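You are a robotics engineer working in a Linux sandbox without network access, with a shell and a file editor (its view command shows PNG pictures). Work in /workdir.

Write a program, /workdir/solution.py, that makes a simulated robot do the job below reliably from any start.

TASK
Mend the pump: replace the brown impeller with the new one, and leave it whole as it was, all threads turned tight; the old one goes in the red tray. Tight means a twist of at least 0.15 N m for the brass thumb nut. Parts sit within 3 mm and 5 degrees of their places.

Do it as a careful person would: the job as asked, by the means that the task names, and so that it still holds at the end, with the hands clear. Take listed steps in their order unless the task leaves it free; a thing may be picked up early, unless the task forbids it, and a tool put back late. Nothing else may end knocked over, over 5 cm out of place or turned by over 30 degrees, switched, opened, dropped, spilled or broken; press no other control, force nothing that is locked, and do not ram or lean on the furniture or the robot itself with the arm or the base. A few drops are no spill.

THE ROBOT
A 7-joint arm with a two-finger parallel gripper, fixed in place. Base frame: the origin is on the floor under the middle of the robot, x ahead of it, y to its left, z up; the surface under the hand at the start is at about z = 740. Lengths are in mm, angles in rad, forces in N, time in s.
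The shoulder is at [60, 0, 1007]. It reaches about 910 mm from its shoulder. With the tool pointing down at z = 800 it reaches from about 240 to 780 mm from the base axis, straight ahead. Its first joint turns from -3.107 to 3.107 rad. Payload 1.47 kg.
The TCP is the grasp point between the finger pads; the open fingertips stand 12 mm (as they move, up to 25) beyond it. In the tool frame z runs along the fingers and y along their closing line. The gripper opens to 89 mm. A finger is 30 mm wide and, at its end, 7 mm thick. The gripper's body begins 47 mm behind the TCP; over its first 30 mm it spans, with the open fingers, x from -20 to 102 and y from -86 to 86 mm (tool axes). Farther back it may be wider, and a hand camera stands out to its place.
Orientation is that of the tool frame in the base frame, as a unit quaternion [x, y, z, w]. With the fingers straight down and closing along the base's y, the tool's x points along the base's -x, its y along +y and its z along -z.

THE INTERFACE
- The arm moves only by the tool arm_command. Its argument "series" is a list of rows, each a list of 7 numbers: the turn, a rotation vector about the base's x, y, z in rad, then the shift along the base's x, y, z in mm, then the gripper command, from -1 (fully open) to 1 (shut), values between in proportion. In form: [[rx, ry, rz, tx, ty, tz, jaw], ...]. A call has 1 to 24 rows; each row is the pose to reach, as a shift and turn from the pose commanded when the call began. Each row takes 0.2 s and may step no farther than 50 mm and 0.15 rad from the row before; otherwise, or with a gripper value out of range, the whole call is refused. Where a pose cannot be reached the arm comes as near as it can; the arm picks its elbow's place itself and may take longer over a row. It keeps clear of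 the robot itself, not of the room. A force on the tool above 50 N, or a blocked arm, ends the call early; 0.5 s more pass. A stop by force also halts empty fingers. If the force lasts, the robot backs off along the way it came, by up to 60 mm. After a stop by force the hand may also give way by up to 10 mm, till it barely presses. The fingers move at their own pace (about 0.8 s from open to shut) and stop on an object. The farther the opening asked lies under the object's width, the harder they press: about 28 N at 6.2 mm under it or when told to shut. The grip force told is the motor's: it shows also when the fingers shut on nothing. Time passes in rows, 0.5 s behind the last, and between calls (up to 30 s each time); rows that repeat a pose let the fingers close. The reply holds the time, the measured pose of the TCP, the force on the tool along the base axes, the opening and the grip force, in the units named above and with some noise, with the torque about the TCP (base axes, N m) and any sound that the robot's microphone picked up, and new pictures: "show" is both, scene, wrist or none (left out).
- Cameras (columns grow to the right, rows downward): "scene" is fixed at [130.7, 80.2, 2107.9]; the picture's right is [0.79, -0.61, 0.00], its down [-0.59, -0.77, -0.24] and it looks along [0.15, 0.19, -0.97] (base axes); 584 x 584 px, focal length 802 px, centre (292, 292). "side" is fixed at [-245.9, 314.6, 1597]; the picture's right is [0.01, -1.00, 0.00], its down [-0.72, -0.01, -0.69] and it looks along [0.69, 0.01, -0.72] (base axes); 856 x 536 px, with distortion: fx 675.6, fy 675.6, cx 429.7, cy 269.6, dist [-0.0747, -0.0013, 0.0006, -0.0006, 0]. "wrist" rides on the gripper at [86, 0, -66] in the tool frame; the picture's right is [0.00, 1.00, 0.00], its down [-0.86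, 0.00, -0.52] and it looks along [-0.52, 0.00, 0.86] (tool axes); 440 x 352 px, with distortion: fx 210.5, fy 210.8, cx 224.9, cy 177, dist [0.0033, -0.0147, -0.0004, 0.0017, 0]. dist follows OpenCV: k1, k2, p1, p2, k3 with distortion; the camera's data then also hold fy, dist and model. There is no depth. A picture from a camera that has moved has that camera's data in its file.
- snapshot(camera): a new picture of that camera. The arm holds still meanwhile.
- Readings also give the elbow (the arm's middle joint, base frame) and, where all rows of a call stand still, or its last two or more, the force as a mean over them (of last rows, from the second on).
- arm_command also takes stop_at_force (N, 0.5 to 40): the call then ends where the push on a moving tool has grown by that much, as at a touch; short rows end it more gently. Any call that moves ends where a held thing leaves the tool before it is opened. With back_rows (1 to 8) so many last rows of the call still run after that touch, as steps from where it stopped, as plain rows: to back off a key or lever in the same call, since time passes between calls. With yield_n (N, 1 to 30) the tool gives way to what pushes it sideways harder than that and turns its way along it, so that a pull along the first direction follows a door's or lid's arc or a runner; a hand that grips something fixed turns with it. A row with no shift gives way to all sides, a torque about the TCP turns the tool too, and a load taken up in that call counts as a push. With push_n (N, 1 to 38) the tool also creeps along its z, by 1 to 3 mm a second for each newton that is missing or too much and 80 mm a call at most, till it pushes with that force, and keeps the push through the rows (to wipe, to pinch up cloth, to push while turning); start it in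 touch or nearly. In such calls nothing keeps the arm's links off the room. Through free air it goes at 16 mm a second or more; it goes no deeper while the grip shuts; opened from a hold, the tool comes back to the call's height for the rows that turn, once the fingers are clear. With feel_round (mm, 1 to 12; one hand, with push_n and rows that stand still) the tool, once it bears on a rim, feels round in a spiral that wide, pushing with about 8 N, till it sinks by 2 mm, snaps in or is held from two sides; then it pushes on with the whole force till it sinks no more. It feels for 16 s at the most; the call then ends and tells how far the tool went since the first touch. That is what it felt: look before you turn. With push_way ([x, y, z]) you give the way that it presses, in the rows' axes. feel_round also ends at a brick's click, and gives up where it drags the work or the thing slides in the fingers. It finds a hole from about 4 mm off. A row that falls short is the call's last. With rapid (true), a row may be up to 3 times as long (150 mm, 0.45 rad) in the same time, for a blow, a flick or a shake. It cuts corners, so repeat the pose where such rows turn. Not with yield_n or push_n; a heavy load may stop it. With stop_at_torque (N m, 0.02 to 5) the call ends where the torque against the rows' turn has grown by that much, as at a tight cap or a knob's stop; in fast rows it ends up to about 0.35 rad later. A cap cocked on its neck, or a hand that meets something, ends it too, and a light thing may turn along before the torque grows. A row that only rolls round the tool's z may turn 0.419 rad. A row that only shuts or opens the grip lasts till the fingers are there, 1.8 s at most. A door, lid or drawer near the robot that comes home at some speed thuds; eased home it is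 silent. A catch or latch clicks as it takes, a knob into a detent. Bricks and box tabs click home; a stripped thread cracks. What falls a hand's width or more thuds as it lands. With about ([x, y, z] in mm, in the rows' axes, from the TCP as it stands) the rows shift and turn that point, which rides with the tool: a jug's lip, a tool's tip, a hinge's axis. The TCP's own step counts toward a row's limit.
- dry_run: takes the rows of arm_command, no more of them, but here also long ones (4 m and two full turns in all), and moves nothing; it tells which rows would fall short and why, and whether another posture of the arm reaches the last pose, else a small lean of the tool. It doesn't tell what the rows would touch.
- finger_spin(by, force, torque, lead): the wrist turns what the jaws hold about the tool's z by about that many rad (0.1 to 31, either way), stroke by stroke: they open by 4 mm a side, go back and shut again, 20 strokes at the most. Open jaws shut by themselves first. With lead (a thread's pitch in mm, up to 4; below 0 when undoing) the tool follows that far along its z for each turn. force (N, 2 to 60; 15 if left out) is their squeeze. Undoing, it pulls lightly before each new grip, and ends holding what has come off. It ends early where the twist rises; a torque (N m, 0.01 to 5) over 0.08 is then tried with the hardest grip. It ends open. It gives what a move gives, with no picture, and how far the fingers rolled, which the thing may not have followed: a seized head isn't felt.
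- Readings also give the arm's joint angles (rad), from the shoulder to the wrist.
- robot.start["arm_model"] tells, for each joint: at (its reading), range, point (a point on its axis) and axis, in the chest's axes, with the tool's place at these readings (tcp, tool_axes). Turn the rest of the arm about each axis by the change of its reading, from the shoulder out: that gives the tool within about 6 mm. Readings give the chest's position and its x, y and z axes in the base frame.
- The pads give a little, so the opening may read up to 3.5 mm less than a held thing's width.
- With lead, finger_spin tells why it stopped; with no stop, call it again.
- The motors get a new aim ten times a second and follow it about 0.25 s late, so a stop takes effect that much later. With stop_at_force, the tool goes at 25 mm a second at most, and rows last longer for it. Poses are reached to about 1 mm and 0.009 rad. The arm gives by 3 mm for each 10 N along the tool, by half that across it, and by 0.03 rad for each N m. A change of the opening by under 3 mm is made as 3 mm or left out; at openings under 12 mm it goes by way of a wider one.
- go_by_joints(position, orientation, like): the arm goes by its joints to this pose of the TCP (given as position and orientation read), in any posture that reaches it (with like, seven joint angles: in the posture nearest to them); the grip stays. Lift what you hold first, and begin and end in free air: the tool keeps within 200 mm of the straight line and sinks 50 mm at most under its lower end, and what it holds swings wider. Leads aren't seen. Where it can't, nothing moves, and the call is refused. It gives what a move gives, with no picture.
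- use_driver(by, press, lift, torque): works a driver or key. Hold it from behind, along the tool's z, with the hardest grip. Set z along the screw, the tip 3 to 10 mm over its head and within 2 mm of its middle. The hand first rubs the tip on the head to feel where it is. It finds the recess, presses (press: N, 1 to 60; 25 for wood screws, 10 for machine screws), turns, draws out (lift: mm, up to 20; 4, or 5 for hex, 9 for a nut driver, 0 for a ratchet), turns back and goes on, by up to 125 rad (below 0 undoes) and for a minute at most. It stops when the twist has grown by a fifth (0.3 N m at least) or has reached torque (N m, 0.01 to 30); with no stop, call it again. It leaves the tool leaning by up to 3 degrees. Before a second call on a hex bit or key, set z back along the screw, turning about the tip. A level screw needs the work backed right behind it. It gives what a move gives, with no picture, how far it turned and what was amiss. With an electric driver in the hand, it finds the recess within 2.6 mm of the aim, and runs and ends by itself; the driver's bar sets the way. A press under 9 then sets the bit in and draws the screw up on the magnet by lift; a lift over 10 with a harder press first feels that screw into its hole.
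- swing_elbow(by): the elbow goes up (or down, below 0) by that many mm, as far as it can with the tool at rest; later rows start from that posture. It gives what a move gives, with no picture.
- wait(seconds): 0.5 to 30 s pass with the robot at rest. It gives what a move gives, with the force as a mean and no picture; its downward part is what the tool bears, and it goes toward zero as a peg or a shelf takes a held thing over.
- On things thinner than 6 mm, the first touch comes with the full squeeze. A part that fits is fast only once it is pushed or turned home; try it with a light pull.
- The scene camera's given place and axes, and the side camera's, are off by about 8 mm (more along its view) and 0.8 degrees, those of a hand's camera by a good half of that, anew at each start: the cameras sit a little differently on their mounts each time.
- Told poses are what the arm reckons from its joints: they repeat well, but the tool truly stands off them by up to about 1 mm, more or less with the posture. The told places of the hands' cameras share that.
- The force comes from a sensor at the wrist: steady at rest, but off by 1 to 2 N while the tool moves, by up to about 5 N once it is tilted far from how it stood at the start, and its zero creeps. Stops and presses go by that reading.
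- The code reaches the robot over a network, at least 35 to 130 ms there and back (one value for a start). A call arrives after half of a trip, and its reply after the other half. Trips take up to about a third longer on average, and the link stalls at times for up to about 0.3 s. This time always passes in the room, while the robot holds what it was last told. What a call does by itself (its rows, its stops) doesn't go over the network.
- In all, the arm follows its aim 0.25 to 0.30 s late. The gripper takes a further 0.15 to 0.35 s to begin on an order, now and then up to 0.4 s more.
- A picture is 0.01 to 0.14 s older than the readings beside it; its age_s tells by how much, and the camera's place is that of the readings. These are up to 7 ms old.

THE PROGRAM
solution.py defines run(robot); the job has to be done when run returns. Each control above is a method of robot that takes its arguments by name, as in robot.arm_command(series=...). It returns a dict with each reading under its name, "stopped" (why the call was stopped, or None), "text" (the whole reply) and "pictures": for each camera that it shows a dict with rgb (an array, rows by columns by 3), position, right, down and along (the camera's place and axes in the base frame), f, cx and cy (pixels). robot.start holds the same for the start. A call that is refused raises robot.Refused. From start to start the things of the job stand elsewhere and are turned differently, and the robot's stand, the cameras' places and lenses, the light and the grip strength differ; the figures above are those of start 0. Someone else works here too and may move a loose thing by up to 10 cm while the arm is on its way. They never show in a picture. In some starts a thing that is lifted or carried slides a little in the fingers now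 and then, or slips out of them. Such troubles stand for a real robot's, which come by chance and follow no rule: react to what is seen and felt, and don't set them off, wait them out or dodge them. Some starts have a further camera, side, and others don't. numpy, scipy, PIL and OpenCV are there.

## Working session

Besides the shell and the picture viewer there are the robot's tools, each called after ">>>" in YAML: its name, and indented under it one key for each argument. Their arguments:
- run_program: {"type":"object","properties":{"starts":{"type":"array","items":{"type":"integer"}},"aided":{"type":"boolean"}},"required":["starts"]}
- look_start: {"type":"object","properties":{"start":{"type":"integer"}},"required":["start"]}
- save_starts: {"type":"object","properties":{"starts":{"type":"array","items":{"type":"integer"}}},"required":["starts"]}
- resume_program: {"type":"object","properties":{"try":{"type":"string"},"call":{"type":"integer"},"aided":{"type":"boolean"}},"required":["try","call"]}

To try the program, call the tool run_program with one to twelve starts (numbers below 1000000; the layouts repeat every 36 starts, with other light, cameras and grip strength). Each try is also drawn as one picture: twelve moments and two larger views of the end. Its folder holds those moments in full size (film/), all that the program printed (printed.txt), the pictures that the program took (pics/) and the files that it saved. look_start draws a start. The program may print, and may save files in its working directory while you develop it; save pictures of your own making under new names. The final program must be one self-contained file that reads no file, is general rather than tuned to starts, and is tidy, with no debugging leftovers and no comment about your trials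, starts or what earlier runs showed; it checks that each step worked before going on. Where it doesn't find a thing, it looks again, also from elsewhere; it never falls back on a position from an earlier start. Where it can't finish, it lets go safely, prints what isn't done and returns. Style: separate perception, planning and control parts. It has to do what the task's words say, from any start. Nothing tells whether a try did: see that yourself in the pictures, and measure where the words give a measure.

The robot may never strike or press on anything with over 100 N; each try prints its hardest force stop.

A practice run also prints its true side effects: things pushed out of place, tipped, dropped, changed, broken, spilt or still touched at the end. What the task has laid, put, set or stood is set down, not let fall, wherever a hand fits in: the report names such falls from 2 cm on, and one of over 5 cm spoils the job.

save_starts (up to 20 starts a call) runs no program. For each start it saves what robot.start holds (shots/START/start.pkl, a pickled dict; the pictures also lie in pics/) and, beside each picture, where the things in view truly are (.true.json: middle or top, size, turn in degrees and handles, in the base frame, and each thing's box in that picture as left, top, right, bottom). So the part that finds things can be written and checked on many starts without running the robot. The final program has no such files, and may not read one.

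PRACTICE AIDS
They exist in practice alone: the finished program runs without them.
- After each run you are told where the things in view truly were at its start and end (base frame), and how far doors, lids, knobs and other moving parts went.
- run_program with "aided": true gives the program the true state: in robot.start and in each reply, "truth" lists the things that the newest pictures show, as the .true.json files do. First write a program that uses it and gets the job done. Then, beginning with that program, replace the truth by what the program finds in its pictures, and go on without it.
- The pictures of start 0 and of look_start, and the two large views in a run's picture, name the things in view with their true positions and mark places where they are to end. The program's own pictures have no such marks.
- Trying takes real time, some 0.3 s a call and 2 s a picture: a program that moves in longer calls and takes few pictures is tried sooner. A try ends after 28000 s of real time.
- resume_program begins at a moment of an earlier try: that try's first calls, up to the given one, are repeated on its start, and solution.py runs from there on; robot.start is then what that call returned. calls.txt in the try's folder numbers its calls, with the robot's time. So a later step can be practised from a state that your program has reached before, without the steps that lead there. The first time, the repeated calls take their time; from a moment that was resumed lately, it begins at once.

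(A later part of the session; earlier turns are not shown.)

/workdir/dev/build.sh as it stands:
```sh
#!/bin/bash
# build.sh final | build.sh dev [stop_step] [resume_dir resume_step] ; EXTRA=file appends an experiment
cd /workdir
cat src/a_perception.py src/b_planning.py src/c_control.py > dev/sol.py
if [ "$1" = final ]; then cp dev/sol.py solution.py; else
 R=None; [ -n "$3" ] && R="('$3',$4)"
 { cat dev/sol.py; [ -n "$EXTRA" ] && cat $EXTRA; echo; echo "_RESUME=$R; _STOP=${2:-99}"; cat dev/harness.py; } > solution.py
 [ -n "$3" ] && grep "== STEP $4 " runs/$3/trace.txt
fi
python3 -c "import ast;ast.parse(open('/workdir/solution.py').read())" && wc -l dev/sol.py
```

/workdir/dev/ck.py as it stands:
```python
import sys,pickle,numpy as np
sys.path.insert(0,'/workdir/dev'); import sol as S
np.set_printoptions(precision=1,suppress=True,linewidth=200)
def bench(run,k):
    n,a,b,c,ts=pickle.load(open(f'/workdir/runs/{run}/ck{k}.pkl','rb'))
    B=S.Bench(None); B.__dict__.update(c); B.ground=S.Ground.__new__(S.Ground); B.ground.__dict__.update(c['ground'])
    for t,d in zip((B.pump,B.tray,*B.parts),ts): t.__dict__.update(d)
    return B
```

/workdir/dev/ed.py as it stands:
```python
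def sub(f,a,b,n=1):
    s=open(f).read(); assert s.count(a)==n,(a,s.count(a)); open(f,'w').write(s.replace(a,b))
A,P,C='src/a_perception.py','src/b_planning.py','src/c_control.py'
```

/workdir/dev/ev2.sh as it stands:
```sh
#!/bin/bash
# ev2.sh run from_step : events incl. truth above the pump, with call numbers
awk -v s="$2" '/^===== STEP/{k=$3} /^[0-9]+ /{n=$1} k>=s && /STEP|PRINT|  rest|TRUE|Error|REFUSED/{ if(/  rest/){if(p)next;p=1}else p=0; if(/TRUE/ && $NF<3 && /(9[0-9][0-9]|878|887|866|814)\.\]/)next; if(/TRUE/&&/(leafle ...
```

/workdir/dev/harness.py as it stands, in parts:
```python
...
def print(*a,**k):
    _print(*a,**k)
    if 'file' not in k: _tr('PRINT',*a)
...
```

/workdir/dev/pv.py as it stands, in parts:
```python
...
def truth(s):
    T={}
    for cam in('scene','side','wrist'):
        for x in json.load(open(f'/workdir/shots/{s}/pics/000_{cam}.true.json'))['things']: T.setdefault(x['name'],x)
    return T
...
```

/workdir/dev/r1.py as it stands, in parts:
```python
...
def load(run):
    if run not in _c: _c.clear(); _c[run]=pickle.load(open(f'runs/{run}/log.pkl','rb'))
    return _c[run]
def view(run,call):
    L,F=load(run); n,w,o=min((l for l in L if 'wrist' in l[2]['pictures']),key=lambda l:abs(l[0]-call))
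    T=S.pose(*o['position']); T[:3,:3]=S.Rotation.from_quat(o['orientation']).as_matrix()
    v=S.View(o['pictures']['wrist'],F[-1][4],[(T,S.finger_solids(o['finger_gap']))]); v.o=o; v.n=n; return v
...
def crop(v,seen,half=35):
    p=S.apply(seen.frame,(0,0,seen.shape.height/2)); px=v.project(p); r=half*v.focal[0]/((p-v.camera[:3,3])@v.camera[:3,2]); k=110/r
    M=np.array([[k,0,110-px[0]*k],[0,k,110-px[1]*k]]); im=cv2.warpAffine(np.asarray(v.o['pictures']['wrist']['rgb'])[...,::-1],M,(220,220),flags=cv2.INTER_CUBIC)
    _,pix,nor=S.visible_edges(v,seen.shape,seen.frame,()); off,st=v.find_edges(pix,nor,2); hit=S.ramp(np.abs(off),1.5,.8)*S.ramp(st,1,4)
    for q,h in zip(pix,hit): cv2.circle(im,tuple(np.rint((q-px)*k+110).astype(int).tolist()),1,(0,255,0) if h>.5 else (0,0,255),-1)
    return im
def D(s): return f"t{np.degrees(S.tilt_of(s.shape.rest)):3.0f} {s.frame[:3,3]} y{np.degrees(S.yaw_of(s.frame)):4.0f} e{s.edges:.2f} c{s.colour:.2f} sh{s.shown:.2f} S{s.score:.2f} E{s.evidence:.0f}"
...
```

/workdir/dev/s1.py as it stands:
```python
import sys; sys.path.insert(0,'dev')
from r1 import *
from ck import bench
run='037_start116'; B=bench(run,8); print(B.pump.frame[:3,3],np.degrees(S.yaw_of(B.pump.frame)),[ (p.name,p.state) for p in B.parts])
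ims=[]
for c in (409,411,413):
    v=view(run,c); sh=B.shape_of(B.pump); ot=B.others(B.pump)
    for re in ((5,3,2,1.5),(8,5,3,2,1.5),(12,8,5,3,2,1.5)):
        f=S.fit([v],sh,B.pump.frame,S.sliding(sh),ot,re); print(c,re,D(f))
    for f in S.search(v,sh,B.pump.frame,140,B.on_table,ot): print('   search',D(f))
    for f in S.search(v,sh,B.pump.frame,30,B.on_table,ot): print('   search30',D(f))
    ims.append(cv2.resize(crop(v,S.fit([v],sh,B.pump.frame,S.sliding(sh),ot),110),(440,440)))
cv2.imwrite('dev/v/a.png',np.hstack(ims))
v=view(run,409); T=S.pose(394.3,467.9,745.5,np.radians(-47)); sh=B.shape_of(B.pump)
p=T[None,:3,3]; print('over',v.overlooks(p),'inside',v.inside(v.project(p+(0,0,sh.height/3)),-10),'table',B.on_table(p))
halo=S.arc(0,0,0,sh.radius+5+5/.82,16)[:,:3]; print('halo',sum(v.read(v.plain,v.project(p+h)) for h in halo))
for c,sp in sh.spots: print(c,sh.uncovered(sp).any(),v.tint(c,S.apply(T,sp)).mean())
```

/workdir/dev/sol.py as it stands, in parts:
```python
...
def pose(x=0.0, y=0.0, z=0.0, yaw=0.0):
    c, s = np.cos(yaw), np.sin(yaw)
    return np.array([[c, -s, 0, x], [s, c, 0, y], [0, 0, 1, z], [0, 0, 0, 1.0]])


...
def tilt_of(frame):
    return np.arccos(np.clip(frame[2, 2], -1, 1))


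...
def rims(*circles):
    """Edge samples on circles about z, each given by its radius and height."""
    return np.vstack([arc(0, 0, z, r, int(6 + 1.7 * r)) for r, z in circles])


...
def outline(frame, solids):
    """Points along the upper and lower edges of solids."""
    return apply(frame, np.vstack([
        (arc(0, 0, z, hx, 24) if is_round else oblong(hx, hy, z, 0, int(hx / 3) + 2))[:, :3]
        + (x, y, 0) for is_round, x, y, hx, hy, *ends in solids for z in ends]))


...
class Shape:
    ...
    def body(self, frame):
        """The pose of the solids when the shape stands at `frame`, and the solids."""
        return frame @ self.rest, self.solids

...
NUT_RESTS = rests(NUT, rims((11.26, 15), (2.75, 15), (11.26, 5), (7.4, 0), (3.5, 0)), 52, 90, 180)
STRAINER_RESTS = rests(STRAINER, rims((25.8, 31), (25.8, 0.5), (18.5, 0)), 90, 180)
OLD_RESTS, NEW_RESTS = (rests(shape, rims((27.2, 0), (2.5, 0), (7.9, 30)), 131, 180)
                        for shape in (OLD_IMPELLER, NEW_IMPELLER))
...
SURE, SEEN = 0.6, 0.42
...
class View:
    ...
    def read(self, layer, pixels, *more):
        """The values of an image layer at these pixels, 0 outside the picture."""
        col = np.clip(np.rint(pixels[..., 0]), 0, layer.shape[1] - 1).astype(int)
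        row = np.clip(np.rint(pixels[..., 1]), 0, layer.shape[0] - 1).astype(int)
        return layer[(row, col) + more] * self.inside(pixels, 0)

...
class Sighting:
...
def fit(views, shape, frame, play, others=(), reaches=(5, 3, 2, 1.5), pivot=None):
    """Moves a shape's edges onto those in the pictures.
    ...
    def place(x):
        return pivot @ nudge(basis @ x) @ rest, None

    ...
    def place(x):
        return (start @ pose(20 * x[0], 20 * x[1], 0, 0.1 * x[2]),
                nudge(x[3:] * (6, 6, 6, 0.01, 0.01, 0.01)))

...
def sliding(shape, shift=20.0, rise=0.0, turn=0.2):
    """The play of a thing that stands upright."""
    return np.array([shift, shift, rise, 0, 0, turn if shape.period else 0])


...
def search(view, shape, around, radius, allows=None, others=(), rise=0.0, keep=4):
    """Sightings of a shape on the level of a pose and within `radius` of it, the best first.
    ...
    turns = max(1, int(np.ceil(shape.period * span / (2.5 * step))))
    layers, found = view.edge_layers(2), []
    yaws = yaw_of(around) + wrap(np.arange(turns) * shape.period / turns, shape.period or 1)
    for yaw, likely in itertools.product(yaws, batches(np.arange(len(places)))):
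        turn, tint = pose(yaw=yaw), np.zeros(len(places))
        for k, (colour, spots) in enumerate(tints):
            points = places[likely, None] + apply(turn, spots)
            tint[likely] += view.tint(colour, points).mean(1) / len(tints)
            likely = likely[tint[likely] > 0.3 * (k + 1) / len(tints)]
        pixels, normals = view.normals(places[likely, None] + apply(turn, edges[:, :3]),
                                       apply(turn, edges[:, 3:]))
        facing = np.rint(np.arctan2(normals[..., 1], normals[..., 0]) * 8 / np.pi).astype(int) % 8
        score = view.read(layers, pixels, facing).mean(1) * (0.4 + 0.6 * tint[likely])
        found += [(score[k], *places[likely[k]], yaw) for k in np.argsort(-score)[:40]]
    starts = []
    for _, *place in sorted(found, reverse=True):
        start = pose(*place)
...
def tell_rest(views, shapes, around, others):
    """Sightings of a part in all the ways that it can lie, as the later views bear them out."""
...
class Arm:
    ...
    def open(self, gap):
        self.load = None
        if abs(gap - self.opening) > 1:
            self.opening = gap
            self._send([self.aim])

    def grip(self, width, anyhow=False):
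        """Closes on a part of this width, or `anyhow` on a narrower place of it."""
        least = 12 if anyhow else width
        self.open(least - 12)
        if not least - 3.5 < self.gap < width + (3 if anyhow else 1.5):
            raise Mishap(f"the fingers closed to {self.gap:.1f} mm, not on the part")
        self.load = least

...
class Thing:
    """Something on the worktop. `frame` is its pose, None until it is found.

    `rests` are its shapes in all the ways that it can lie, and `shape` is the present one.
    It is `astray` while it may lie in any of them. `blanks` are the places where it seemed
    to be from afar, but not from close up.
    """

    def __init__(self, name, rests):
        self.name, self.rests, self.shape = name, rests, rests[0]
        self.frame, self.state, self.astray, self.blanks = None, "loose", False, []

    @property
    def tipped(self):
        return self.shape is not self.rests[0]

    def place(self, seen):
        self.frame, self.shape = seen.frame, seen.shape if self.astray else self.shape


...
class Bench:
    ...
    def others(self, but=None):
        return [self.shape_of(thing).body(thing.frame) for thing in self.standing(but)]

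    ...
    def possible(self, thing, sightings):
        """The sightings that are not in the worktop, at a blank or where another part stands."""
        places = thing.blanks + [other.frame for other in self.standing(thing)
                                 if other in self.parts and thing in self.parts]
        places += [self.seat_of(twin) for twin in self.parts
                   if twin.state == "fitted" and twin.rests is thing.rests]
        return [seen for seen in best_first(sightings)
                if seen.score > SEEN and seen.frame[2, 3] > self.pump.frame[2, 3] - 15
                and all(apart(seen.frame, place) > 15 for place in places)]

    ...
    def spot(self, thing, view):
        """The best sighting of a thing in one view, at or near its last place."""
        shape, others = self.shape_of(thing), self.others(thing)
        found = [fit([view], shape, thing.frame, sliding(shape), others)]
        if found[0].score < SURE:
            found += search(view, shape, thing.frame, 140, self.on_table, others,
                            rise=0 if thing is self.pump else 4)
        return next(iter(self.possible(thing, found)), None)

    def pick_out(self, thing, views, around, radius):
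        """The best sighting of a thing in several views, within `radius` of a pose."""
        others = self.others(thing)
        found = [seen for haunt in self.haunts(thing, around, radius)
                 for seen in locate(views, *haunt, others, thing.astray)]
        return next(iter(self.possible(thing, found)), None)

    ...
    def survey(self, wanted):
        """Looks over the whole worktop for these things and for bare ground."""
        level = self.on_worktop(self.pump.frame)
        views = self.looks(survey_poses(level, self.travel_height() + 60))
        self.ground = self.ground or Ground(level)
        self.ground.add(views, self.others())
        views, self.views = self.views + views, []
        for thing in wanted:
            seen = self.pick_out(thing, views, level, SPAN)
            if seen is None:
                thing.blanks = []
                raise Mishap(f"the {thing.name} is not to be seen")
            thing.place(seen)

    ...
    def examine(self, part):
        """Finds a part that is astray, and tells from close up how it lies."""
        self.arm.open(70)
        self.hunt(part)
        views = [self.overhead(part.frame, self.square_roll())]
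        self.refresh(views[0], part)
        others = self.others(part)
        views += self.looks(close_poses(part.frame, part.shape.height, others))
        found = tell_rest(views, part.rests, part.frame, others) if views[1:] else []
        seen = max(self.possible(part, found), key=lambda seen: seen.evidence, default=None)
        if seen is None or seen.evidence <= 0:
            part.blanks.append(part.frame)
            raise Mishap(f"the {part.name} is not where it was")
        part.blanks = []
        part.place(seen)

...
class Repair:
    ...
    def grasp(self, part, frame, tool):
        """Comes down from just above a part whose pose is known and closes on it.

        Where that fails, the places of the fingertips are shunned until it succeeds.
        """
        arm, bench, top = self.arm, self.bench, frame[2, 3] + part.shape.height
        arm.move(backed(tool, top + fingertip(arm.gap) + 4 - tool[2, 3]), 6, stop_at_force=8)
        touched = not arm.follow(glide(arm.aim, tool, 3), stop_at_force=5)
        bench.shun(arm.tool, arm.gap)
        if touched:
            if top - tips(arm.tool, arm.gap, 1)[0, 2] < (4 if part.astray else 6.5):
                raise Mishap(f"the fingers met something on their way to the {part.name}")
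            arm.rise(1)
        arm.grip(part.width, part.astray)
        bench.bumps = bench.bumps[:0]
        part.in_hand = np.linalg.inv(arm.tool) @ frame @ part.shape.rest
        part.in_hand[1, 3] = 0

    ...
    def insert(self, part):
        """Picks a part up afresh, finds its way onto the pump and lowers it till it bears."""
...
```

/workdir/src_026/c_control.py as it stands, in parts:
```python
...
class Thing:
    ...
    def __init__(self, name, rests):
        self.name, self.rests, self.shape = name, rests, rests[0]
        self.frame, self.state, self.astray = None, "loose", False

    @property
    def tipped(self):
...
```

View /workdir/dev/v/a.png

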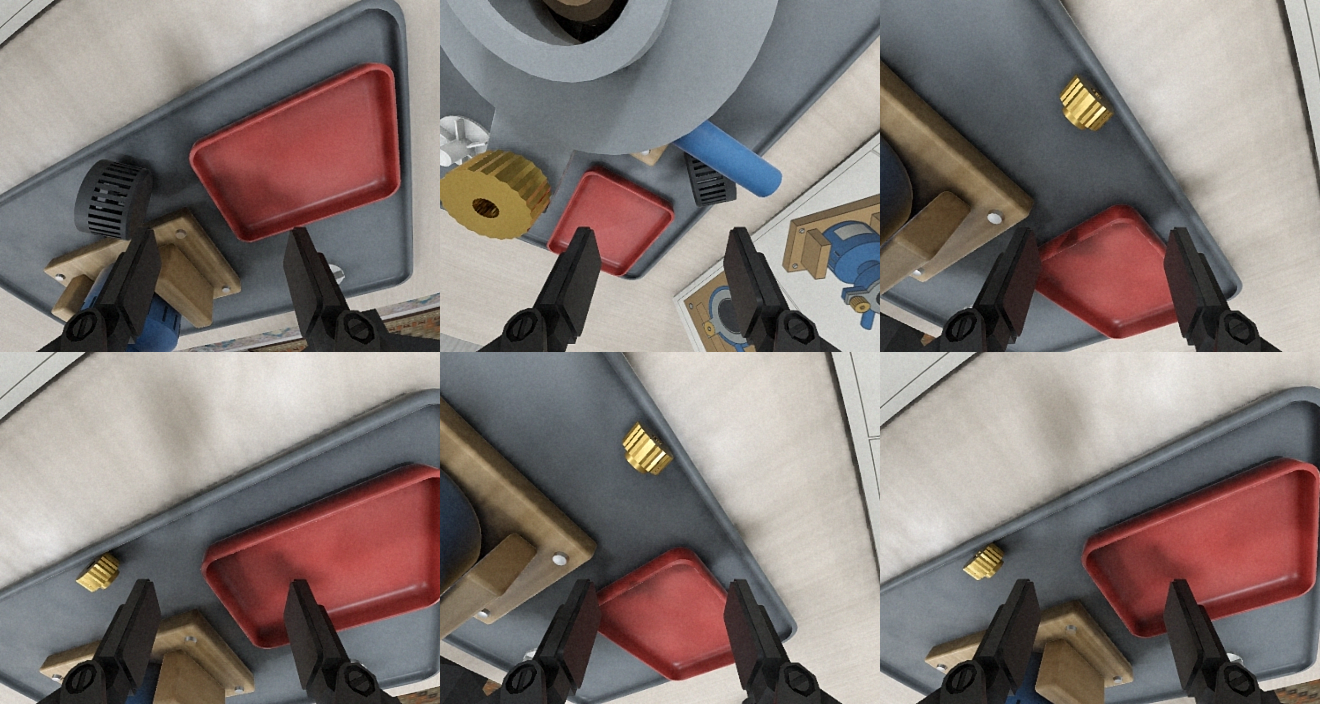

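```bash
cd /workdir; for r in 111 112; do dev/ev2.sh 037_start$r 2 | tail -3 | head -2 | sed 's/the [a-z ]* is not to be seen/NS/g' | cut -c1-900; done; cat > dev/s2.py <<'E'
import re,glob,numpy as np
for f in sorted(glob.glob('runs/03[1-7]*/trace.txt')):
    L=open(f).read().split('\n'); truth={}; out=[]
    for i,l in enumerate(L):
        m=re.match(r'\s+TRUE (.*?) \[(.*)\]',l)
        if m: truth.setdefault(m.group(1),[]).append(np.array(m.group(2).split(),float))
        if l.startswith('     rest') and not L[i-1].startswith('     rest'):
            p=np.array(re.search(r'\[(.*)\]',l).group(1).split(),float); S=float(re.search(r'S=(\S+)',l).group(1)); c=float(re.search(r' c=(\S+)',l).group(1))
            if S<0.56:
                d,n=min((np.linalg.norm(x[:2]-p[:2]),n) for n,xs in truth.items() for x in xs[-3:] if any(k in n for k in('nut','strainer','impeller')))
                out.append(f'{l.split()[1]} S{S} c{c} {n[-4:]}@{d:.0f}')
    if out: print(f[5:-10],' | '.join(out[:5]),len(out))
E
python3 dev/s2.py
```

```text
STEP 5 take off the cover  | TRUE nut [264 612 753] -146.0 0 | TRUE nut [445 375 753] 134.0 0
STEP 6 put the brown impeller in the red tray  |196: DROP [ 67 1 199] 0.6. | TRUE brown impeller [450 479 771] -127.0 92 |220: NS. |252: rest t131 [431.0 464.1 735.1] yaw=-18.9 tilt=19.3 S=0.3 E=-20 |252: NW |284: rest t131 [412.5 477.5 755.1] yaw=135.4 tilt=17.2 S=0.4 E=-10 |284: NW |308: NS. |332: NS. |364: rest t0 [425.9 476.1 742.6] yaw=169.2 tilt=1.2 S=0.2 E=-16 |364: NW |396: rest t131 [388.2 455.8 755.3] yaw=-15.8 tilt=1.4 S=0.3 E=-10 |396: NW |420: NS. |452: rest t0 [425.6 474.9 744.4] yaw=128.1 tilt=0.5 S=0.2 E=-17 |452: NW |476: NS. |508: rest t0 [424.6 467.4 742.3] yaw=124.9 tilt=17.7 S=0.2 E=-26 |508: NW |532: NS. |564: rest t180 [448.2 464.8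 743.8] yaw=137.2 tilt=0.9 S=0.3 E=-26 |564: NW |588: NS. |620: rest t0 [427.0 468.2 737.1] yaw=134.6 tilt=19.2 S=0.1 E=-25 |620: NW |620:PRINT Not done: put the brown impeller in the red tray; press on the new impeller; put on the co

STEP 2 take off the strainer  |49: DROP [107 -2 192] 0.4. | TRUE black strainer [423 460 772] 119.0 150 |67: rest t90 [423.8 449.7 740.6] yaw=75.1 tilt=1.1 S=0.4 E=-12 |67: NW |91: NS. |109: rest t0 [420.9 452.8 745.2] yaw=-43.7 tilt=16.3 S=0.3 E=-19 |109: NW |133: NS. |151: rest t90 [430.2 445.6 742.6] yaw=76.4 tilt=16.2 S=0.5 E=-5 |151: NW |175: NS. |193: rest t0 [421.7 451.7 743.9] yaw=-43.9 tilt=16.5 S=0.4 E=-9 |193: NW |217: NS. |235: rest t90 [433.9 446.0 742.9] yaw=94.3 tilt=19.1 S=0.4 E=-19 |235: NW |259: NS. |277: rest t0 [421.6 451.4 744.4] yaw=-43.8 tilt=17.4 S=0.4 E=-13 |277: NW |301: NS. |319: rest t90 [423.7 457.3 753.9] yaw=-39.3 tilt=2.8 S=0.3 E=-22 |319: NW |343: NS. |361: rest t90 [419.8 463.5 747.5] yaw=75.1 tilt=20.3 S=0.3 E=-22 |361: NW |361:PRINT Not done: take off the strainer; take off the first nut; take off the second nut; take off
031_start34 t0 S0.03 c0.0  nut@2 1
032_start23 t0 S0.07 c0.0  nut@3 1
032_start30 t0 S0.03 c0.0  nut@4 1
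032_start9 t0 S0.06 c0.0  nut@4 1
033_start12 t180 S0.18 c0.75 ller@25 1
033_start17 t180 S0.26 c0.81 ller@22 1
033_start30 t180 S0.54 c0.5 ller@1 | t131 S0.26 c0.65 ller@170 | t131 S0.43 c0.77  nut@300 | t131 S0.48 c0.86 ller@159 | t131 S0.31 c0.75 ller@201 10
033_start35 t0 S0.05 c0.0  nut@8 1
033_start9 t180 S0.5 c0.51 ller@1 | t131 S0.32 c0.82 ller@184 | t180 S0.48 c0.51 ller@1 | t131 S0.44 c0.83 ller@222 | t180 S0.49 c0.51 ller@1 11
034_start11 t0 S0.04 c0.0  nut@5 1
034_start17 t0 S0.55 c0.98 iner@6 | t52 S0.49 c0.39  nut@25 | t0 S0.53 c0.4  nut@5 3
034_start30 t180 S0.2 c1.0 ller@20 1
035_start106 t0 S0.13 c0.19 iner@270 1
035_start107 t90 S0.44 c0.73 iner@273 | t90 S0.0 c0.0 ller@62 2
037_start110 t0 S0.07 c1.0  nut@29 | t0 S0.14 c0.26 ller@168 2
037_start111 t131 S0.35 c0.93 ller@24 | t131 S0.46 c0.95 ller@37 | t0 S0.28 c1.0 ller@24 | t131 S0.33 c1.0 ller@53 | t0 S0.24 c1.0 ller@25 8
037_start112 t90 S0.46 c1.0 iner@10 | t0 S0.37 c1.0 iner@7 | t90 S0.52 c0.99 iner@16 | t0 S0.46 c1.0 iner@8 | t90 S0.4 c1.0 iner@18 8
037_start114 t90 S0.48 c0.88  nut@3 | t90 S0.52 c0.9  nut@4 | t90 S0.52 c0.9  nut@3 | t90 S0.51 c0.9  nut@3 | t90 S0.5 c0.8  nut@1 7
037_start117 t0 S0.49 c0.88  nut@298 1
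```

```bash
cd /workdir; cat > dev/ed1.py <<'E'
exec(open('dev/ed.py').read())
sub(C,'''        found = [fit([view], shape, thing.frame, sliding(shape), others)]
        if found[0].score < SURE:
            found += search(''','''        found = [fit([view], shape, thing.frame, sliding(shape), others, reaches)
                 for reaches in ((5, 3, 2, 1.5), (12, 8, 5, 3, 2, 1.5))]
        if max(seen.score for seen in found) < SURE:
            found += search(''')
sub(C,'''        """The sightings that are not in the worktop, at a blank or where another part stands."""
''','''        """The sightings that are not in the worktop, at a blank or where another part stands.

        The pump is nearly alike from both ends, and is taken to keep its heading.
        """
        if thing is self.pump:
            sightings = [seen for seen in sightings if seen.frame[:3, 0] @ thing.frame[:3, 0] > 0.6]
''')
sub(A,"tint[likely] > 0.3 * (k + 1) / len(tints)]","tint[likely] > 0.3 * max(k, 1) / len(tints)]")
sub(C,'''        arm.grip(part.width, part.astray)
        bench.bumps = bench.bumps[:0]
        part.in_hand = np.linalg.inv(arm.tool) @ frame @ part.shape.rest
''','''        across = outline(*part.shape.body(np.linalg.inv(arm.tool) @ frame))[:, 1]
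        arm.grip(np.ptp(across) if part.tipped else part.width, part.astray)
        bench.bumps = bench.bumps[:0]
        part.in_hand = np.linalg.inv(arm.tool) @ frame @ part.shape.rest
''')
sub(C,'''    to be from afar, but not from close up.
''','''    to be from afar, but not from close up. It is `overdue` once no other place is left.
''')
sub(C,'''        self.frame, self.state, self.astray, self.blanks = None, "loose", False, []
''','''        self.frame, self.state, self.astray = None, "loose", False
        self.blanks, self.overdue = [], False
''')
sub(C,'''                thing.blanks = []
                raise''','''                thing.blanks, thing.overdue = [], True
                raise''')
sub(C,'''        seen = max(self.possible(part, found), key=lambda seen: seen.evidence, default=None)
        if seen is None or seen.evidence <= 0:
''','''        seen = max(self.possible(part, found), key=lambda seen: max(seen.evidence, 0), default=None)
        if seen is None or seen.evidence <= 0 and not part.overdue:
''')
sub(C,'''        part.blanks = []
        part.place(seen)''','''        part.blanks, part.overdue = [], False
        part.place(seen)''')
sub(A,"rims((25.8, 31), (25.8, 0.5), (18.5, 0)), 90, 180)","rims((25.8, 31), (25.8, 0.5), (18.5, 0)), 30, 90, 150, 180)")
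sub(A,"(7.9, 30)), 131, 180)","(7.9, 30)), 90, 131, 180)")
E
python3 dev/ed1.py; dev/build.sh final; python3 dev/s1.py | grep search; cat > dev/s3.py <<'E'
# s3.py run step part from to : hunt + tell_rest on logged pictures
import sys,time; sys.path.insert(0,'dev')
from r1 import *
from ck import bench
run,k,name,a,b=sys.argv[1:6]; B=bench(run,int(k)); part={'strainer':B.strainer,'brown':B.old,'new':B.new,'nut0':B.nuts[0],'nut1':B.nuts[1]}[name]
part.state,part.astray='loose',True
L,F=load(run); calls=[l[0] for l in L if int(a)<=l[0]<=int(b) and 'wrist' in l[2]['pictures']]; V=[view(run,c) for c in calls]; print(calls)
x=truth(V[0],name[:3] if 'nut' in name else name); print(x['centre'],x['yaw'],x.get('tilt'))
part.frame=S.pose(x['centre'][0]+10,x['centre'][1]-20,743); t=time.time()
seen=B.pick_out(part,V[:3],part.frame,200); print('hunt',seen and D(seen),f'{time.time()-t:.0f}s')
if seen:
    t=time.time(); f=S.tell_rest(V[-3:],part.rests,seen.frame,B.others(part)); f.sort(key=lambda s:-s.evidence)
    for s in f[:3]: print('  rest',D(s))
    print(f'{time.time()-t:.0f}s'); cv2.imwrite('dev/v/a.png',np.vstack([np.hstack([crop(v,s,45) for v in V]) for s in (seen,f[0])]))
E
grep " PIC " runs/037_start111/trace.txt | awk '$1>196 && $1<256{printf "%s ",$1}'; echo; python3 dev/s3.py 037_start112 2 strainer 50 67;  python3 dev/s3.py 037_start111 6 brown 221 252
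```

```text
1852 dev/sol.py
   search t  0 [394.4 467.8 745.5] y -47 e0.77 c0.85 sh0.69 S0.70 E30
   search t  0 [394.4 467.8 745.5] y 133 e0.76 c0.62 sh0.69 S0.59 E8
   search t  0 [400.2 472.9 745.5] y -39 e0.31 c0.74 sh0.66 S0.26 E-55
   search t  0 [388.2 466.5 745.5] y 129 e0.29 c0.50 sh0.73 S0.20 E-74
   search30 t  0 [394.4 467.8 745.5] y -47 e0.77 c0.85 sh0.69 S0.69 E29
   search30 t  0 [394.4 467.8 745.5] y 133 e0.77 c0.62 sh0.69 S0.59 E9
   search30 t  0 [386.8 467.4 745.5] y 127 e0.28 c0.49 sh0.73 S0.19 E-75
   search30 t  0 [391.  460.8 745.5] y 128 e0.25 c0.47 sh0.73 S0.17 E-81
   search t  0 [394.3 467.9 745.5] y -47 e0.76 c0.84 sh0.68 S0.69 E27
   search t  0 [394.2 467.9 745.5] y  83 e0.47 c0.58 sh0.70 S0.35 E-40
   search t  0 [392.5 477.4 745.5] y 139 e0.27 c0.47 sh0.64 S0.19 E-68
   search t  0 [375.1 461.9 745.5] y -65 e0.19 c0.42 sh0.72 S0.12 E-89
   search30 t  0 [390.1 472.6 745.5] y -47 e0.31 c0.82 sh0.68 S0.28 E-54
   search30 t  0 [392.9 475.1 745.5] y 137 e0.29 c0.53 sh0.67 S0.21 E-67
   search30 t  0 [386.5 465.4 745.5] y 139 e0.25 c0.55 sh0.68 S0.18 E-73
202 204 206 208 210 212 214 216 218 220 226 228 230 232 234 236 238 240 242 244 246 249 252 
[55, 57, 59, 61, 64, 67]
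[423.0, 460.0, 772.0] 119.0 150
hunt t150 [423.  461.4 745. ] y -36 e0.79 c0.98 sh0.97 S0.78 E90 20s
  rest t150 [422.8 459.6 745.3] y -29 e0.81 c0.96 sh0.83 S0.79 E53
  rest t150 [422.6 459.2 745.3] y -27 e0.79 c0.98 sh0.83 S0.78 E51
  rest t150 [423.1 460.1 745.3] y -31 e0.79 c0.97 sh0.83 S0.77 E49
5s
[226, 228, 230, 232, 234, 236, 238, 240, 242, 244, 246, 249, 252]
[450.0, 479.0, 771.0] -127.0 92
hunt t 90 [442.6 484.1 748.3] y 131 e0.66 c0.88 sh0.81 S0.61 E9 9s
  rest t 90 [450.1 478.2 743.9] y 137 e0.72 c1.00 sh0.68 S0.72 E22
  rest t  0 [425.9 475.2 745.1] y 126 e0.31 c1.00 sh0.27 S0.27 E-16
  rest t180 [420.6 481.9 750.6] y 131 e0.36 c0.70 sh0.60 S0.30 E-19
4s
```

```bash
cd /workdir; cat > dev/s4.py <<'E'
# s4.py : tell_rest on all logged examinations of strainer and impellers
import sys,time,re,glob; sys.path.insert(0,'dev')
from r1 import *
from ck import bench
import os
for f in sorted(glob.glob('runs/03[1-7]*/trace.txt')):
    run=f[5:-10]
    if not os.path.exists(f'runs/{run}/log.pkl'): continue
    L=open(f).read().split('\n'); pics=[]; out=[]; n=0
    for i,l in enumerate(L):
        if l.startswith('===== STEP'): k=int(l.split()[2])
        if ' PIC ' in l: pics.append(int(l.split()[0]))
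        if l.startswith('     rest') and not L[i-1].startswith('     rest') and k in(2,6,7,12) and n<4:
            if float(re.search(r'E=(\S+)',l).group(1))<=0: continue
            n+=1; B=bench(run,k); name={2:'strainer',12:'strainer',6:'brown',7:'new'}[k]; part={'strainer':B.strainer,'brown':B.old,'new':B.new}[name]; part.state,part.astray='loose',True
            p=np.array(re.search(r'\[(.*)\]',l).group(1).split(),float); V=[view(run,c) for c in pics[-3:]]
            try: x=truth(V[0],name)
            except Exception: x={}
            fs=B.possible(part,S.tell_rest(V,part.rests,S.pose(*p),B.others(part))); s=max(fs,key=lambda s:s.evidence,default=None)
            out.append(f"{name[:3]} true{x.get('tilt')} was {l.split()[1]} now "+(f"t{np.degrees(S.tilt_of(s.shape.rest)):.0f} S{s.score:.2f}" if s else 'None'))
    if out: print(run,' | '.join(out),flush=True)
E
timeout 570 python3 dev/s4.py
```

```text
031_start1 new true0 was t0 now None
031_start29 new true0 was t180 now None | new true0 was t90 now None | new true0 was t0 now None
031_start34 bro trueNone was t0 now None | new true0 was t52 now None | new true0 was t0 now None
031_start4 bro trueNone was t0 now None | new true0 was t0 now None
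032_start14 bro true0 was t180 now None | bro true0 was t180 now None | bro trueNone was t90 now None | bro trueNone was t0 now None
032_start2 bro trueNone was t180 now None | bro trueNone was t180 now None | bro trueNone was t90 now None | bro trueNone was t90 now None
032_start5 str true0 was t0 now t30 S0.85
033_start12 bro trueNone was t90 now None | new true0 was t90 now None | new true0 was t0 now None
033_start23 new true0 was t0 now None | new true0 was t180 now t131 S0.52 | new true0 was t90 now None | new true0 was t0 now None
033_start3 bro trueNone was t90 now None | bro trueNone was t90 now None | bro trueNone was t0 now None | bro trueNone was t90 now None
033_start35 new true0 was t90 now None | new true0 was t90 now None | new true0 was t0 now None
033_start5 bro trueNone was t0 now None | bro trueNone was t90 now None | new true0 was t0 now None | new true0 was t180 now t131 S0.56
034_start11 bro true0 was t180 now None | bro trueNone was t180 now None | bro trueNone was t90 now None | bro trueNone was t0 now None
034_start17 bro trueNone was t0 now None | bro trueNone was t0 now None | bro trueNone was t90 now None | new true0 was t180 now None
034_start20 new true0 was t0 now t131 S0.44 | new true0 was t180 now t131 S0.46 | new true0 was t180 now t131 S0.48 | new true0 was t180 now t131 S0.52
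034_start3 new true0 was t180 now None | new true0 was t90 now None | new true0 was t0 now None
034_start30 str true0 was t131 now None | str true0 was t131 now None | str true0 was t0 now None | bro trueNone was t90 now None
034_start34 bro trueNone was t90 now None | new true0 was t180 now None | new true0 was t180 now None | new true0 was t180 now None
034_start5 new true0 was t180 now t131 S0.55 | new true0 was t90 now None | new true0 was t0 now None
034_start9 new true0 was t90 now None | new true0 was t90 now None | new true0 was t0 now None
037_start111 str true90 was t90 now t90 S0.72 | str true0 was t0 now t30 S0.88
037_start113 new true10 was t0 now t0 S0.85 | new true0 was t0 now t0 S0.83
037_start114 str true90 was t90 now t90 S0.72 | str true90 was t90 now t90 S0.74 | str true90 was t90 now t90 S0.75 | str true90 was t90 now t90 S0.70
037_start116 str true90 was t90 now t90 S0.79 | str true90 was t90 now t90 S0.76 | str true0 was t0 now t30 S0.80 | new true20 was t0 now t0 S0.77
```

```bash
cd /workdir; python3 - <<'E'
exec(open('dev/ed.py').read())
sub(A,"(18.5, 0)), 30, 90, 150, 180)","(18.5, 0)), 90, 150, 180)")
E
dev/build.sh dev; awk 'length>100' dev/sol.py | head
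```

```text
1852 dev/sol.py
```

>>> run_program:
  starts: [120,121,122,123,124,125,126,127,128,129]
  aided: true

```text
start 120: the program ran to its end; ended at 1258 s after 298 calls; force stops 0; side effects: none; picture: runs/038_start120/film.png
truly, at the start (base frame, mm): grey pump cover middle [322.0, 605.0, 878.0], turned -45.0 degrees; new impeller middle [407.0, 370.0, 761.0], turned 108.0 degrees; brass thumb nut middle [282.0, 644.0, 878.0], turned -45.0 degrees; brass thumb nut middle [361.0, 565.0, 878.0], turned -45.0 degrees; black strainer middle [322.0, 605.0, 887.0], turned -45.0 degrees; pump scrap top [491.0, 520.0, 750.0], turned -45.0 degrees
truly, at the end (base frame, mm): grey pump cover middle [321.0, 610.0, 878.0], turned -44.0 degrees; new impeller middle [321.0, 609.0, 866.0], turned 130.0 degrees; brass thumb nut middle [281.0, 649.0, 878.0], turned 116.0 degrees; brass thumb nut middle [361.0, 570.0, 878.0], turned 117.0 degrees; black strainer middle [321.0, 610.0, 887.0], turned -45.0 degrees; brown impeller middle [491.0, 522.0, 765.0], turned -44.0 degrees; pump scrap top [492.0, 521.0, 750.0], turned -45.0 degrees; red tray middle [492.0, 521.0, 755.0], turned -45.0 degrees; blue cooler pump middle [327.0, 616.0, 814.0], turned -45.0 degrees; grey tray middle [350.0, 577.0, 747.0], turned -45.0 degrees; pump leaflet middle [555.0, 786.0, 873.0], turned -48.0 degrees

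start 121: the program ran to its end; ended at 1336 s after 328 calls; force stops 0; side effects: none; picture: runs/038_start121/film.png
truly, at the start (base frame, mm): grey pump cover middle [392.0, 534.0, 878.0], turned -45.0 degrees; new impeller middle [445.0, 384.0, 761.0], turned 118.0 degrees; brass thumb nut middle [353.0, 573.0, 878.0], turned -45.0 degrees; brass thumb nut middle [432.0, 494.0, 878.0], turned -45.0 degrees; black strainer middle [392.0, 534.0, 887.0], turned -45.0 degrees; pump scrap top [562.0, 449.0, 750.0], turned -45.0 degrees
truly, at the end (base frame, mm): grey pump cover middle [391.0, 537.0, 878.0], turned -45.0 degrees; new impeller middle [391.0, 536.0, 866.0], turned 135.0 degrees; brass thumb nut middle [351.0, 575.0, 878.0], turned 94.0 degrees; brass thumb nut middle [431.0, 497.0, 878.0], turned 107.0 degrees; black strainer middle [391.0, 537.0, 887.0], turned -45.0 degrees; brown impeller middle [563.0, 450.0, 765.0], turned -38.0 degrees; pump scrap top [562.0, 449.0, 750.0], turned -45.0 degrees; red tray middle [562.0, 449.0, 755.0], turned -45.0 degrees; blue cooler pump middle [397.0, 542.0, 814.0], turned -45.0 degrees; grey tray middle [421.0, 506.0, 747.0], turned -45.0 degrees; pump leaflet middle [632.0, 735.0, 873.0], turned -51.0 degrees
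While trying to screw on the second nut: the part slipped out of the fingers.

start 122: the program ran to its end; ended at 1349 s after 324 calls; force stops 0; side effects: none; picture: runs/038_start122/film.png
truly, at the start (base frame, mm): grey pump cover middle [392.0, 605.0, 878.0], turned -45.0 degrees; new impeller middle [503.0, 426.0, 761.0], turned 121.0 degrees; brass thumb nut middle [353.0, 644.0, 878.0], turned -45.0 degrees; brass thumb nut middle [432.0, 565.0, 878.0], turned -45.0 degrees; black strainer middle [392.0, 605.0, 887.0], turned -45.0 degrees; pump scrap top [562.0, 520.0, 750.0], turned -45.0 degrees
truly, at the end (base frame, mm): grey pump cover middle [393.0, 603.0, 878.0], turned -45.0 degrees; new impeller middle [393.0, 603.0, 866.0], turned 135.0 degrees; brass thumb nut middle [354.0, 642.0, 878.0], turned 117.0 degrees; brass thumb nut middle [433.0, 563.0, 878.0], turned -64.0 degrees; black strainer middle [393.0, 603.0, 887.0], turned -45.0 degrees; brown impeller middle [557.0, 511.0, 765.0], turned -44.0 degrees; pump scrap top [563.0, 520.0, 750.0], turned -45.0 degrees; red tray middle [563.0, 520.0, 755.0], turned -45.0 degrees; blue cooler pump middle [400.0, 609.0, 814.0], turned -45.0 degrees; grey tray middle [421.0, 577.0, 747.0], turned -45.0 degrees; pump leaflet middle [634.0, 782.0, 873.0], turned -51.0 degrees

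start 123: the program ran to its end; ended at 1364 s after 321 calls; force stops 0; side effects: none; picture: runs/038_start123/film.png
truly, at the start (base frame, mm): grey pump cover middle [428.0, 569.0, 878.0], turned -45.0 degrees; new impeller middle [545.0, 371.0, 761.0], turned 77.0 degrees; brass thumb nut middle [388.0, 609.0, 878.0], turned -45.0 degrees; brass thumb nut middle [467.0, 530.0, 878.0], turned -45.0 degrees; black strainer middle [428.0, 569.0, 887.0], turned -45.0 degrees; pump scrap top [598.0, 484.0, 750.0], turned -45.0 degrees; blue cooler pump middle [434.0, 576.0, 814.0], turned -45.0 degrees; grey tray middle [456.0, 541.0, 747.0], turned -45.0 degrees
truly, at the end (base frame, mm): grey pump cover middle [429.0, 572.0, 878.0], turned -45.0 degrees; new impeller middle [429.0, 571.0, 866.0], turned 74.0 degrees; brass thumb nut middle [389.0, 611.0, 878.0], turned -62.0 degrees; brass thumb nut middle [468.0, 532.0, 878.0], turned -63.0 degrees; black strainer middle [429.0, 572.0, 887.0], turned -45.0 degrees; brown impeller middle [591.0, 479.0, 765.0], turned -46.0 degrees; pump scrap top [598.0, 485.0, 750.0], turned -45.0 degrees; red tray middle [598.0, 485.0, 755.0], turned -45.0 degrees; blue cooler pump middle [435.0, 578.0, 814.0], turned -45.0 degrees; grey tray middle [457.0, 542.0, 747.0], turned -45.0 degrees; pump leaflet middle [672.0, 731.0, 873.0], turned -53.0 degrees
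While trying to press on the new impeller: the new impeller is not where it was.

start 124: the program ran to its end; ended at 1275 s after 307 calls; force stops 0; side effects: none; picture: runs/038_start124/film.png
truly, at the start (base frame, mm): grey pump cover middle [392.0, 534.0, 878.0], turned -45.0 degrees; new impeller middle [433.0, 344.0, 761.0], turned -118.0 degrees; brass thumb nut middle [353.0, 573.0, 878.0], turned -45.0 degrees; brass thumb nut middle [432.0, 494.0, 878.0], turned -45.0 degrees; black strainer middle [392.0, 534.0, 887.0], turned -45.0 degrees; pump scrap top [562.0, 449.0, 750.0], turned -45.0 degrees
truly, at the end (base frame, mm): grey pump cover middle [391.0, 538.0, 878.0], turned -45.0 degrees; new impeller middle [391.0, 537.0, 866.0], turned -104.0 degrees; brass thumb nut middle [351.0, 576.0, 878.0], turned 118.0 degrees; brass thumb nut middle [431.0, 497.0, 878.0], turned -62.0 degrees; black strainer middle [391.0, 538.0, 887.0], turned -45.0 degrees; brown impeller middle [562.0, 448.0, 765.0], turned -45.0 degrees; pump scrap top [562.0, 450.0, 750.0], turned -45.0 degrees; red tray middle [562.0, 450.0, 755.0], turned -45.0 degrees; blue cooler pump middle [397.0, 543.0, 814.0], turned -45.0 degrees; grey tray middle [421.0, 506.0, 747.0], turned -45.0 degrees; pump leaflet middle [601.0, 713.0, 873.0], turned -43.0 degrees

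start 125: the program ran to its end; ended at 1259 s after 293 calls; force stops 0; side effects: none; picture: runs/038_start125/film.png
truly, at the start (base frame, mm): grey pump cover middle [392.0, 534.0, 878.0], turned -45.0 degrees; new impeller middle [503.0, 365.0, 761.0], turned -25.0 degrees; brass thumb nut middle [353.0, 573.0, 878.0], turned -45.0 degrees; brass thumb nut middle [432.0, 494.0, 878.0], turned -45.0 degrees; black strainer middle [392.0, 534.0, 887.0], turned -45.0 degrees; pump scrap top [562.0, 449.0, 750.0], turned -45.0 degrees; blue cooler pump middle [399.0, 540.0, 814.0], turned -45.0 degrees; grey tray middle [421.0, 506.0, 747.0], turned -45.0 degrees
truly, at the end (base frame, mm): grey pump cover middle [391.0, 536.0, 878.0], turned -45.0 degrees; new impeller middle [392.0, 536.0, 866.0], turned -45.0 degrees; brass thumb nut middle [352.0, 576.0, 878.0], turned 109.0 degrees; brass thumb nut middle [431.0, 496.0, 878.0], turned 108.0 degrees; black strainer middle [391.0, 536.0, 887.0], turned -45.0 degrees; brown impeller middle [562.0, 450.0, 765.0], turned -44.0 degrees; pump scrap top [562.0, 449.0, 750.0], turned -45.0 degrees; red tray middle [562.0, 449.0, 755.0], turned -45.0 degrees; blue cooler pump middle [398.0, 542.0, 814.0], turned -45.0 degrees; grey tray middle [421.0, 506.0, 747.0], turned -45.0 degrees; pump leaflet middle [624.0, 724.0, 873.0], turned -40.0 degrees

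start 126: the program ran to its end; ended at 1347 s after 322 calls; force stops 0; side effects: none; picture: runs/038_start126/film.png
truly, at the start (base frame, mm): grey pump cover middle [251.0, 605.0, 878.0], turned -45.0 degrees; new impeller middle [360.0, 405.0, 761.0], turned 91.0 degrees; brass thumb nut middle [211.0, 644.0, 878.0], turned -45.0 degrees; brass thumb nut middle [291.0, 565.0, 878.0], turned -45.0 degrees; black strainer middle [251.0, 605.0, 887.0], turned -45.0 degrees; pump scrap top [421.0, 520.0, 750.0], turned -45.0 degrees
truly, at the end (base frame, mm): grey pump cover middle [251.0, 607.0, 878.0], turned -45.0 degrees; new impeller middle [251.0, 608.0, 866.0], turned 74.0 degrees; brass thumb nut middle [211.0, 648.0, 878.0], turned 115.0 degrees; brass thumb nut middle [290.0, 569.0, 878.0], turned 117.0 degrees; black strainer middle [251.0, 607.0, 887.0], turned -45.0 degrees; brown impeller middle [421.0, 518.0, 765.0], turned -44.0 degrees; pump scrap top [421.0, 521.0, 750.0], turned -45.0 degrees; red tray middle [421.0, 521.0, 755.0], turned -45.0 degrees; blue cooler pump middle [257.0, 615.0, 814.0], turned -45.0 degrees; grey tray middle [280.0, 578.0, 747.0], turned -45.0 degrees; pump leaflet middle [513.0, 791.0, 873.0], turned -44.0 degrees
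While trying to press on the new impeller: the new impeller is not where it was.

start 127: the program ran to its end; ended at 1304 s after 306 calls; force stops 0; side effects: none; picture: runs/038_start127/film.png
truly, at the start (base frame, mm): grey pump cover middle [357.0, 499.0, 878.0], turned -45.0 degrees; new impeller middle [478.0, 327.0, 761.0], turned -124.0 degrees; brass thumb nut middle [317.0, 538.0, 878.0], turned -45.0 degrees; brass thumb nut middle [397.0, 459.0, 878.0], turned -45.0 degrees; black strainer middle [357.0, 499.0, 887.0], turned -45.0 degrees; pump scrap top [527.0, 414.0, 750.0], turned -45.0 degrees
truly, at the end (base frame, mm): grey pump cover middle [357.0, 504.0, 878.0], turned -46.0 degrees; new impeller middle [356.0, 504.0, 866.0], turned -109.0 degrees; brass thumb nut middle [317.0, 544.0, 878.0], turned 119.0 degrees; brass thumb nut middle [395.0, 464.0, 878.0], turned 121.0 degrees; black strainer middle [357.0, 504.0, 887.0], turned -46.0 degrees; brown impeller middle [527.0, 413.0, 765.0], turned -45.0 degrees; pump scrap top [527.0, 414.0, 750.0], turned -45.0 degrees; red tray middle [527.0, 414.0, 755.0], turned -45.0 degrees; blue cooler pump middle [363.0, 510.0, 814.0], turned -46.0 degrees; grey tray middle [386.0, 471.0, 747.0], turned -45.0 degrees; pump leaflet middle [593.0, 708.0, 873.0], turned -48.0 degrees

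start 128: the program ran to its end; ended at 1301 s after 295 calls; force stops 0; side effects: none; picture: runs/038_start128/film.png
truly, at the start (base frame, mm): grey pump cover middle [428.0, 569.0, 878.0], turned -45.0 degrees; new impeller middle [552.0, 389.0, 761.0], turned -156.0 degrees; brass thumb nut middle [388.0, 609.0, 878.0], turned -45.0 degrees; brass thumb nut middle [467.0, 530.0, 878.0], turned -45.0 degrees; black strainer middle [428.0, 569.0, 887.0], turned -45.0 degrees; pump scrap top [598.0, 484.0, 750.0], turned -45.0 degrees
truly, at the end (base frame, mm): grey pump cover middle [428.0, 568.0, 878.0], turned -45.0 degrees; new impeller middle [428.0, 569.0, 866.0], turned -165.0 degrees; brass thumb nut middle [389.0, 609.0, 878.0], turned -65.0 degrees; brass thumb nut middle [468.0, 529.0, 878.0], turned -63.0 degrees; black strainer middle [428.0, 568.0, 887.0], turned -45.0 degrees; brown impeller middle [591.0, 477.0, 765.0], turned -47.0 degrees; pump scrap top [598.0, 485.0, 750.0], turned -45.0 degrees; red tray middle [598.0, 485.0, 755.0], turned -45.0 degrees; blue cooler pump middle [435.0, 575.0, 814.0], turned -45.0 degrees; grey tray middle [456.0, 541.0, 747.0], turned -45.0 degrees; pump leaflet middle [659.0, 760.0, 873.0], turned -46.0 degrees

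start 129: the program ran to its end; ended at 1266 s after 293 calls; force stops 0; side effects: none; picture: runs/038_start129/film.png
truly, at the start (base frame, mm): grey pump cover middle [286.0, 569.0, 878.0], turned -45.0 degrees; new impeller middle [353.0, 433.0, 761.0], turned -109.0 degrees; brass thumb nut middle [247.0, 609.0, 878.0], turned -45.0 degrees; brass thumb nut middle [326.0, 530.0, 878.0], turned -45.0 degrees; black strainer middle [286.0, 569.0, 887.0], turned -45.0 degrees; pump scrap top [456.0, 484.0, 750.0], turned -45.0 degrees; blue cooler pump middle [293.0, 576.0, 814.0], turned -45.0 degrees; grey tray middle [315.0, 541.0, 747.0], turned -45.0 degrees; red tray middle [456.0, 484.0, 755.0], turned -45.0 degrees
truly, at the end (base frame, mm): grey pump cover middle [286.0, 572.0, 878.0], turned -45.0 degrees; new impeller middle [286.0, 572.0, 866.0], turned -107.0 degrees; brass thumb nut middle [247.0, 612.0, 878.0], turned 117.0 degrees; brass thumb nut middle [325.0, 532.0, 878.0], turned 114.0 degrees; black strainer middle [286.0, 572.0, 887.0], turned -46.0 degrees; brown impeller middle [456.0, 485.0, 765.0], turned -44.0 degrees; pump scrap top [456.0, 485.0, 750.0], turned -45.0 degrees; red tray middle [456.0, 485.0, 755.0], turned -45.0 degrees; blue cooler pump middle [293.0, 578.0, 814.0], turned -46.0 degrees; grey tray middle [315.0, 542.0, 747.0], turned -45.0 degrees; pump leaflet middle [522.0, 755.0, 873.0], turned -49.0 degrees
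```

```bash
cd /workdir; for r in runs/038_start*; do echo -n "$r $(grep -c 'screw_on.screw.*torque asked' $r/trace.txt) $(grep -c snap $r/trace.txt) "; grep END $r/trace.txt; done; for r in 121 123 126; do dev/ev2.sh 038_start$r 2 | grep "NW\|slipped" | cut -c1-700; done; grep -B12 "new impeller is not where" runs/038_start12[36]/trace.txt | grep "spot new\|fit take\|TRUE" | cut -c1-200
```

```text
runs/038_start120 2 2 END 298 real 1794s 200 MB
runs/038_start121 2 2 END 328 real 1886s 198 MB
runs/038_start122 2 2 END 324 real 1871s 198 MB
runs/038_start123 2 2 END 321 real 1927s 199 MB
runs/038_start124 2 2 END 307 real 1847s 199 MB
runs/038_start125 2 2 END 293 real 1810s 192 MB
runs/038_start126 2 2 END 322 real 1860s 201 MB
runs/038_start127 2 2 END 306 real 1885s 195 MB
runs/038_start128 2 2 END 295 real 1841s 198 MB
runs/038_start129 2 2 END 293 real 1772s 198 MB
STEP 9 screw on the second nut  |204: the part slipped out of the fingers. | TRUE nut [290 629 753] 161.0 0 |225: rest t0 [287.8 630.0 747.8] yaw=-5.7 tilt=0.4 S=0.9 E=35 | TRUE nut [352 575 899] 111.0 2 | TRUE nut [351 574 884] 112.0 0 | TRUE nut [504 354 753] -153.0 0
STEP 7 press on the new impeller  | TRUE new impeller [542 401 761] 75.0 0 |151: NW |171: rest t0 [542.3 401.9 745.6] yaw=-45.2 tilt=0.3 S=0.8 E=63 | TRUE new impeller [426 569 895] 75.0 0
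STEP 7 press on the new impeller  | TRUE new impeller [349 459 761] 94.0 0 |149: NW |169: rest t0 [349.0 459.6 746.0] yaw=-25.9 tilt=0.4 S=0.9 E=64 | TRUE new impeller [250 605 894] 75.0 0
runs/038_start123/trace.txt-     spot new impeller t0 [546.26 371.52 744.65] yaw=-42.6 tilt=0.0 e=0.81 c=1.00 sh=0.89 S=0.81 d=0.1
runs/038_start123/trace.txt-     spot new impeller t0 [545.96 371.2  744.65] yaw=-42.8 tilt=0.0 e=0.98 c=1.00 sh=1.00 S=0.98 d=0.5
runs/038_start123/trace.txt-     TRUE new impeller [542. 401. 761.] 75.0 0
runs/038_start123/trace.txt-     fit take_aim t0 [545.98 371.21 745.3 ] yaw=-42.7 tilt=0.0 e=0.56 c=0.83 sh=0.95 S=0.50 d [0.01 0.02 0.65]
runs/038_start126/trace.txt-     spot new impeller t0 [361.14 406.23 745.42] yaw=-29.2 tilt=0.0 e=0.82 c=1.00 sh=0.90 S=0.82 d=0.3
runs/038_start126/trace.txt-     spot new impeller t0 [360.46 406.19 745.42] yaw=-29.2 tilt=0.0 e=0.97 c=1.00 sh=1.00 S=0.97 d=0.4
runs/038_start126/trace.txt-     TRUE new impeller [349. 459. 761.] 94.0 0
runs/038_start126/trace.txt-     fit take_aim t0 [360.46 406.21 745.42] yaw=-29.2 tilt=0.0 e=0.53 c=0.72 sh=0.94 S=0.44 d [-0.01  0.02 -0.  ]
```

```bash
cd /workdir; cp -r src src_038; dev/build.sh final; grep -n "#" solution.py | grep -v "====\|# ----" ; grep -n "open(\|pickle\|truth\|import " solution.py | grep -v "arm.open\|self.open\|def open"; python3 -m pyflakes solution.py 2>&1 | head
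```

```text
1852 dev/sol.py
18:# Geometry and the shapes of the things
263:# Perception
654:# Planning
946:# Control: the arm
1068:# Control: what is where
1436:# Control: the job
7:import itertools
8:import re
10:import cv2
11:import numpy as np
12:from scipy.ndimage import maximum_filter1d
13:from scipy.spatial import cKDTree
14:from scipy.spatial.transform import Rotation
python3.13: No module named pyflakes
```

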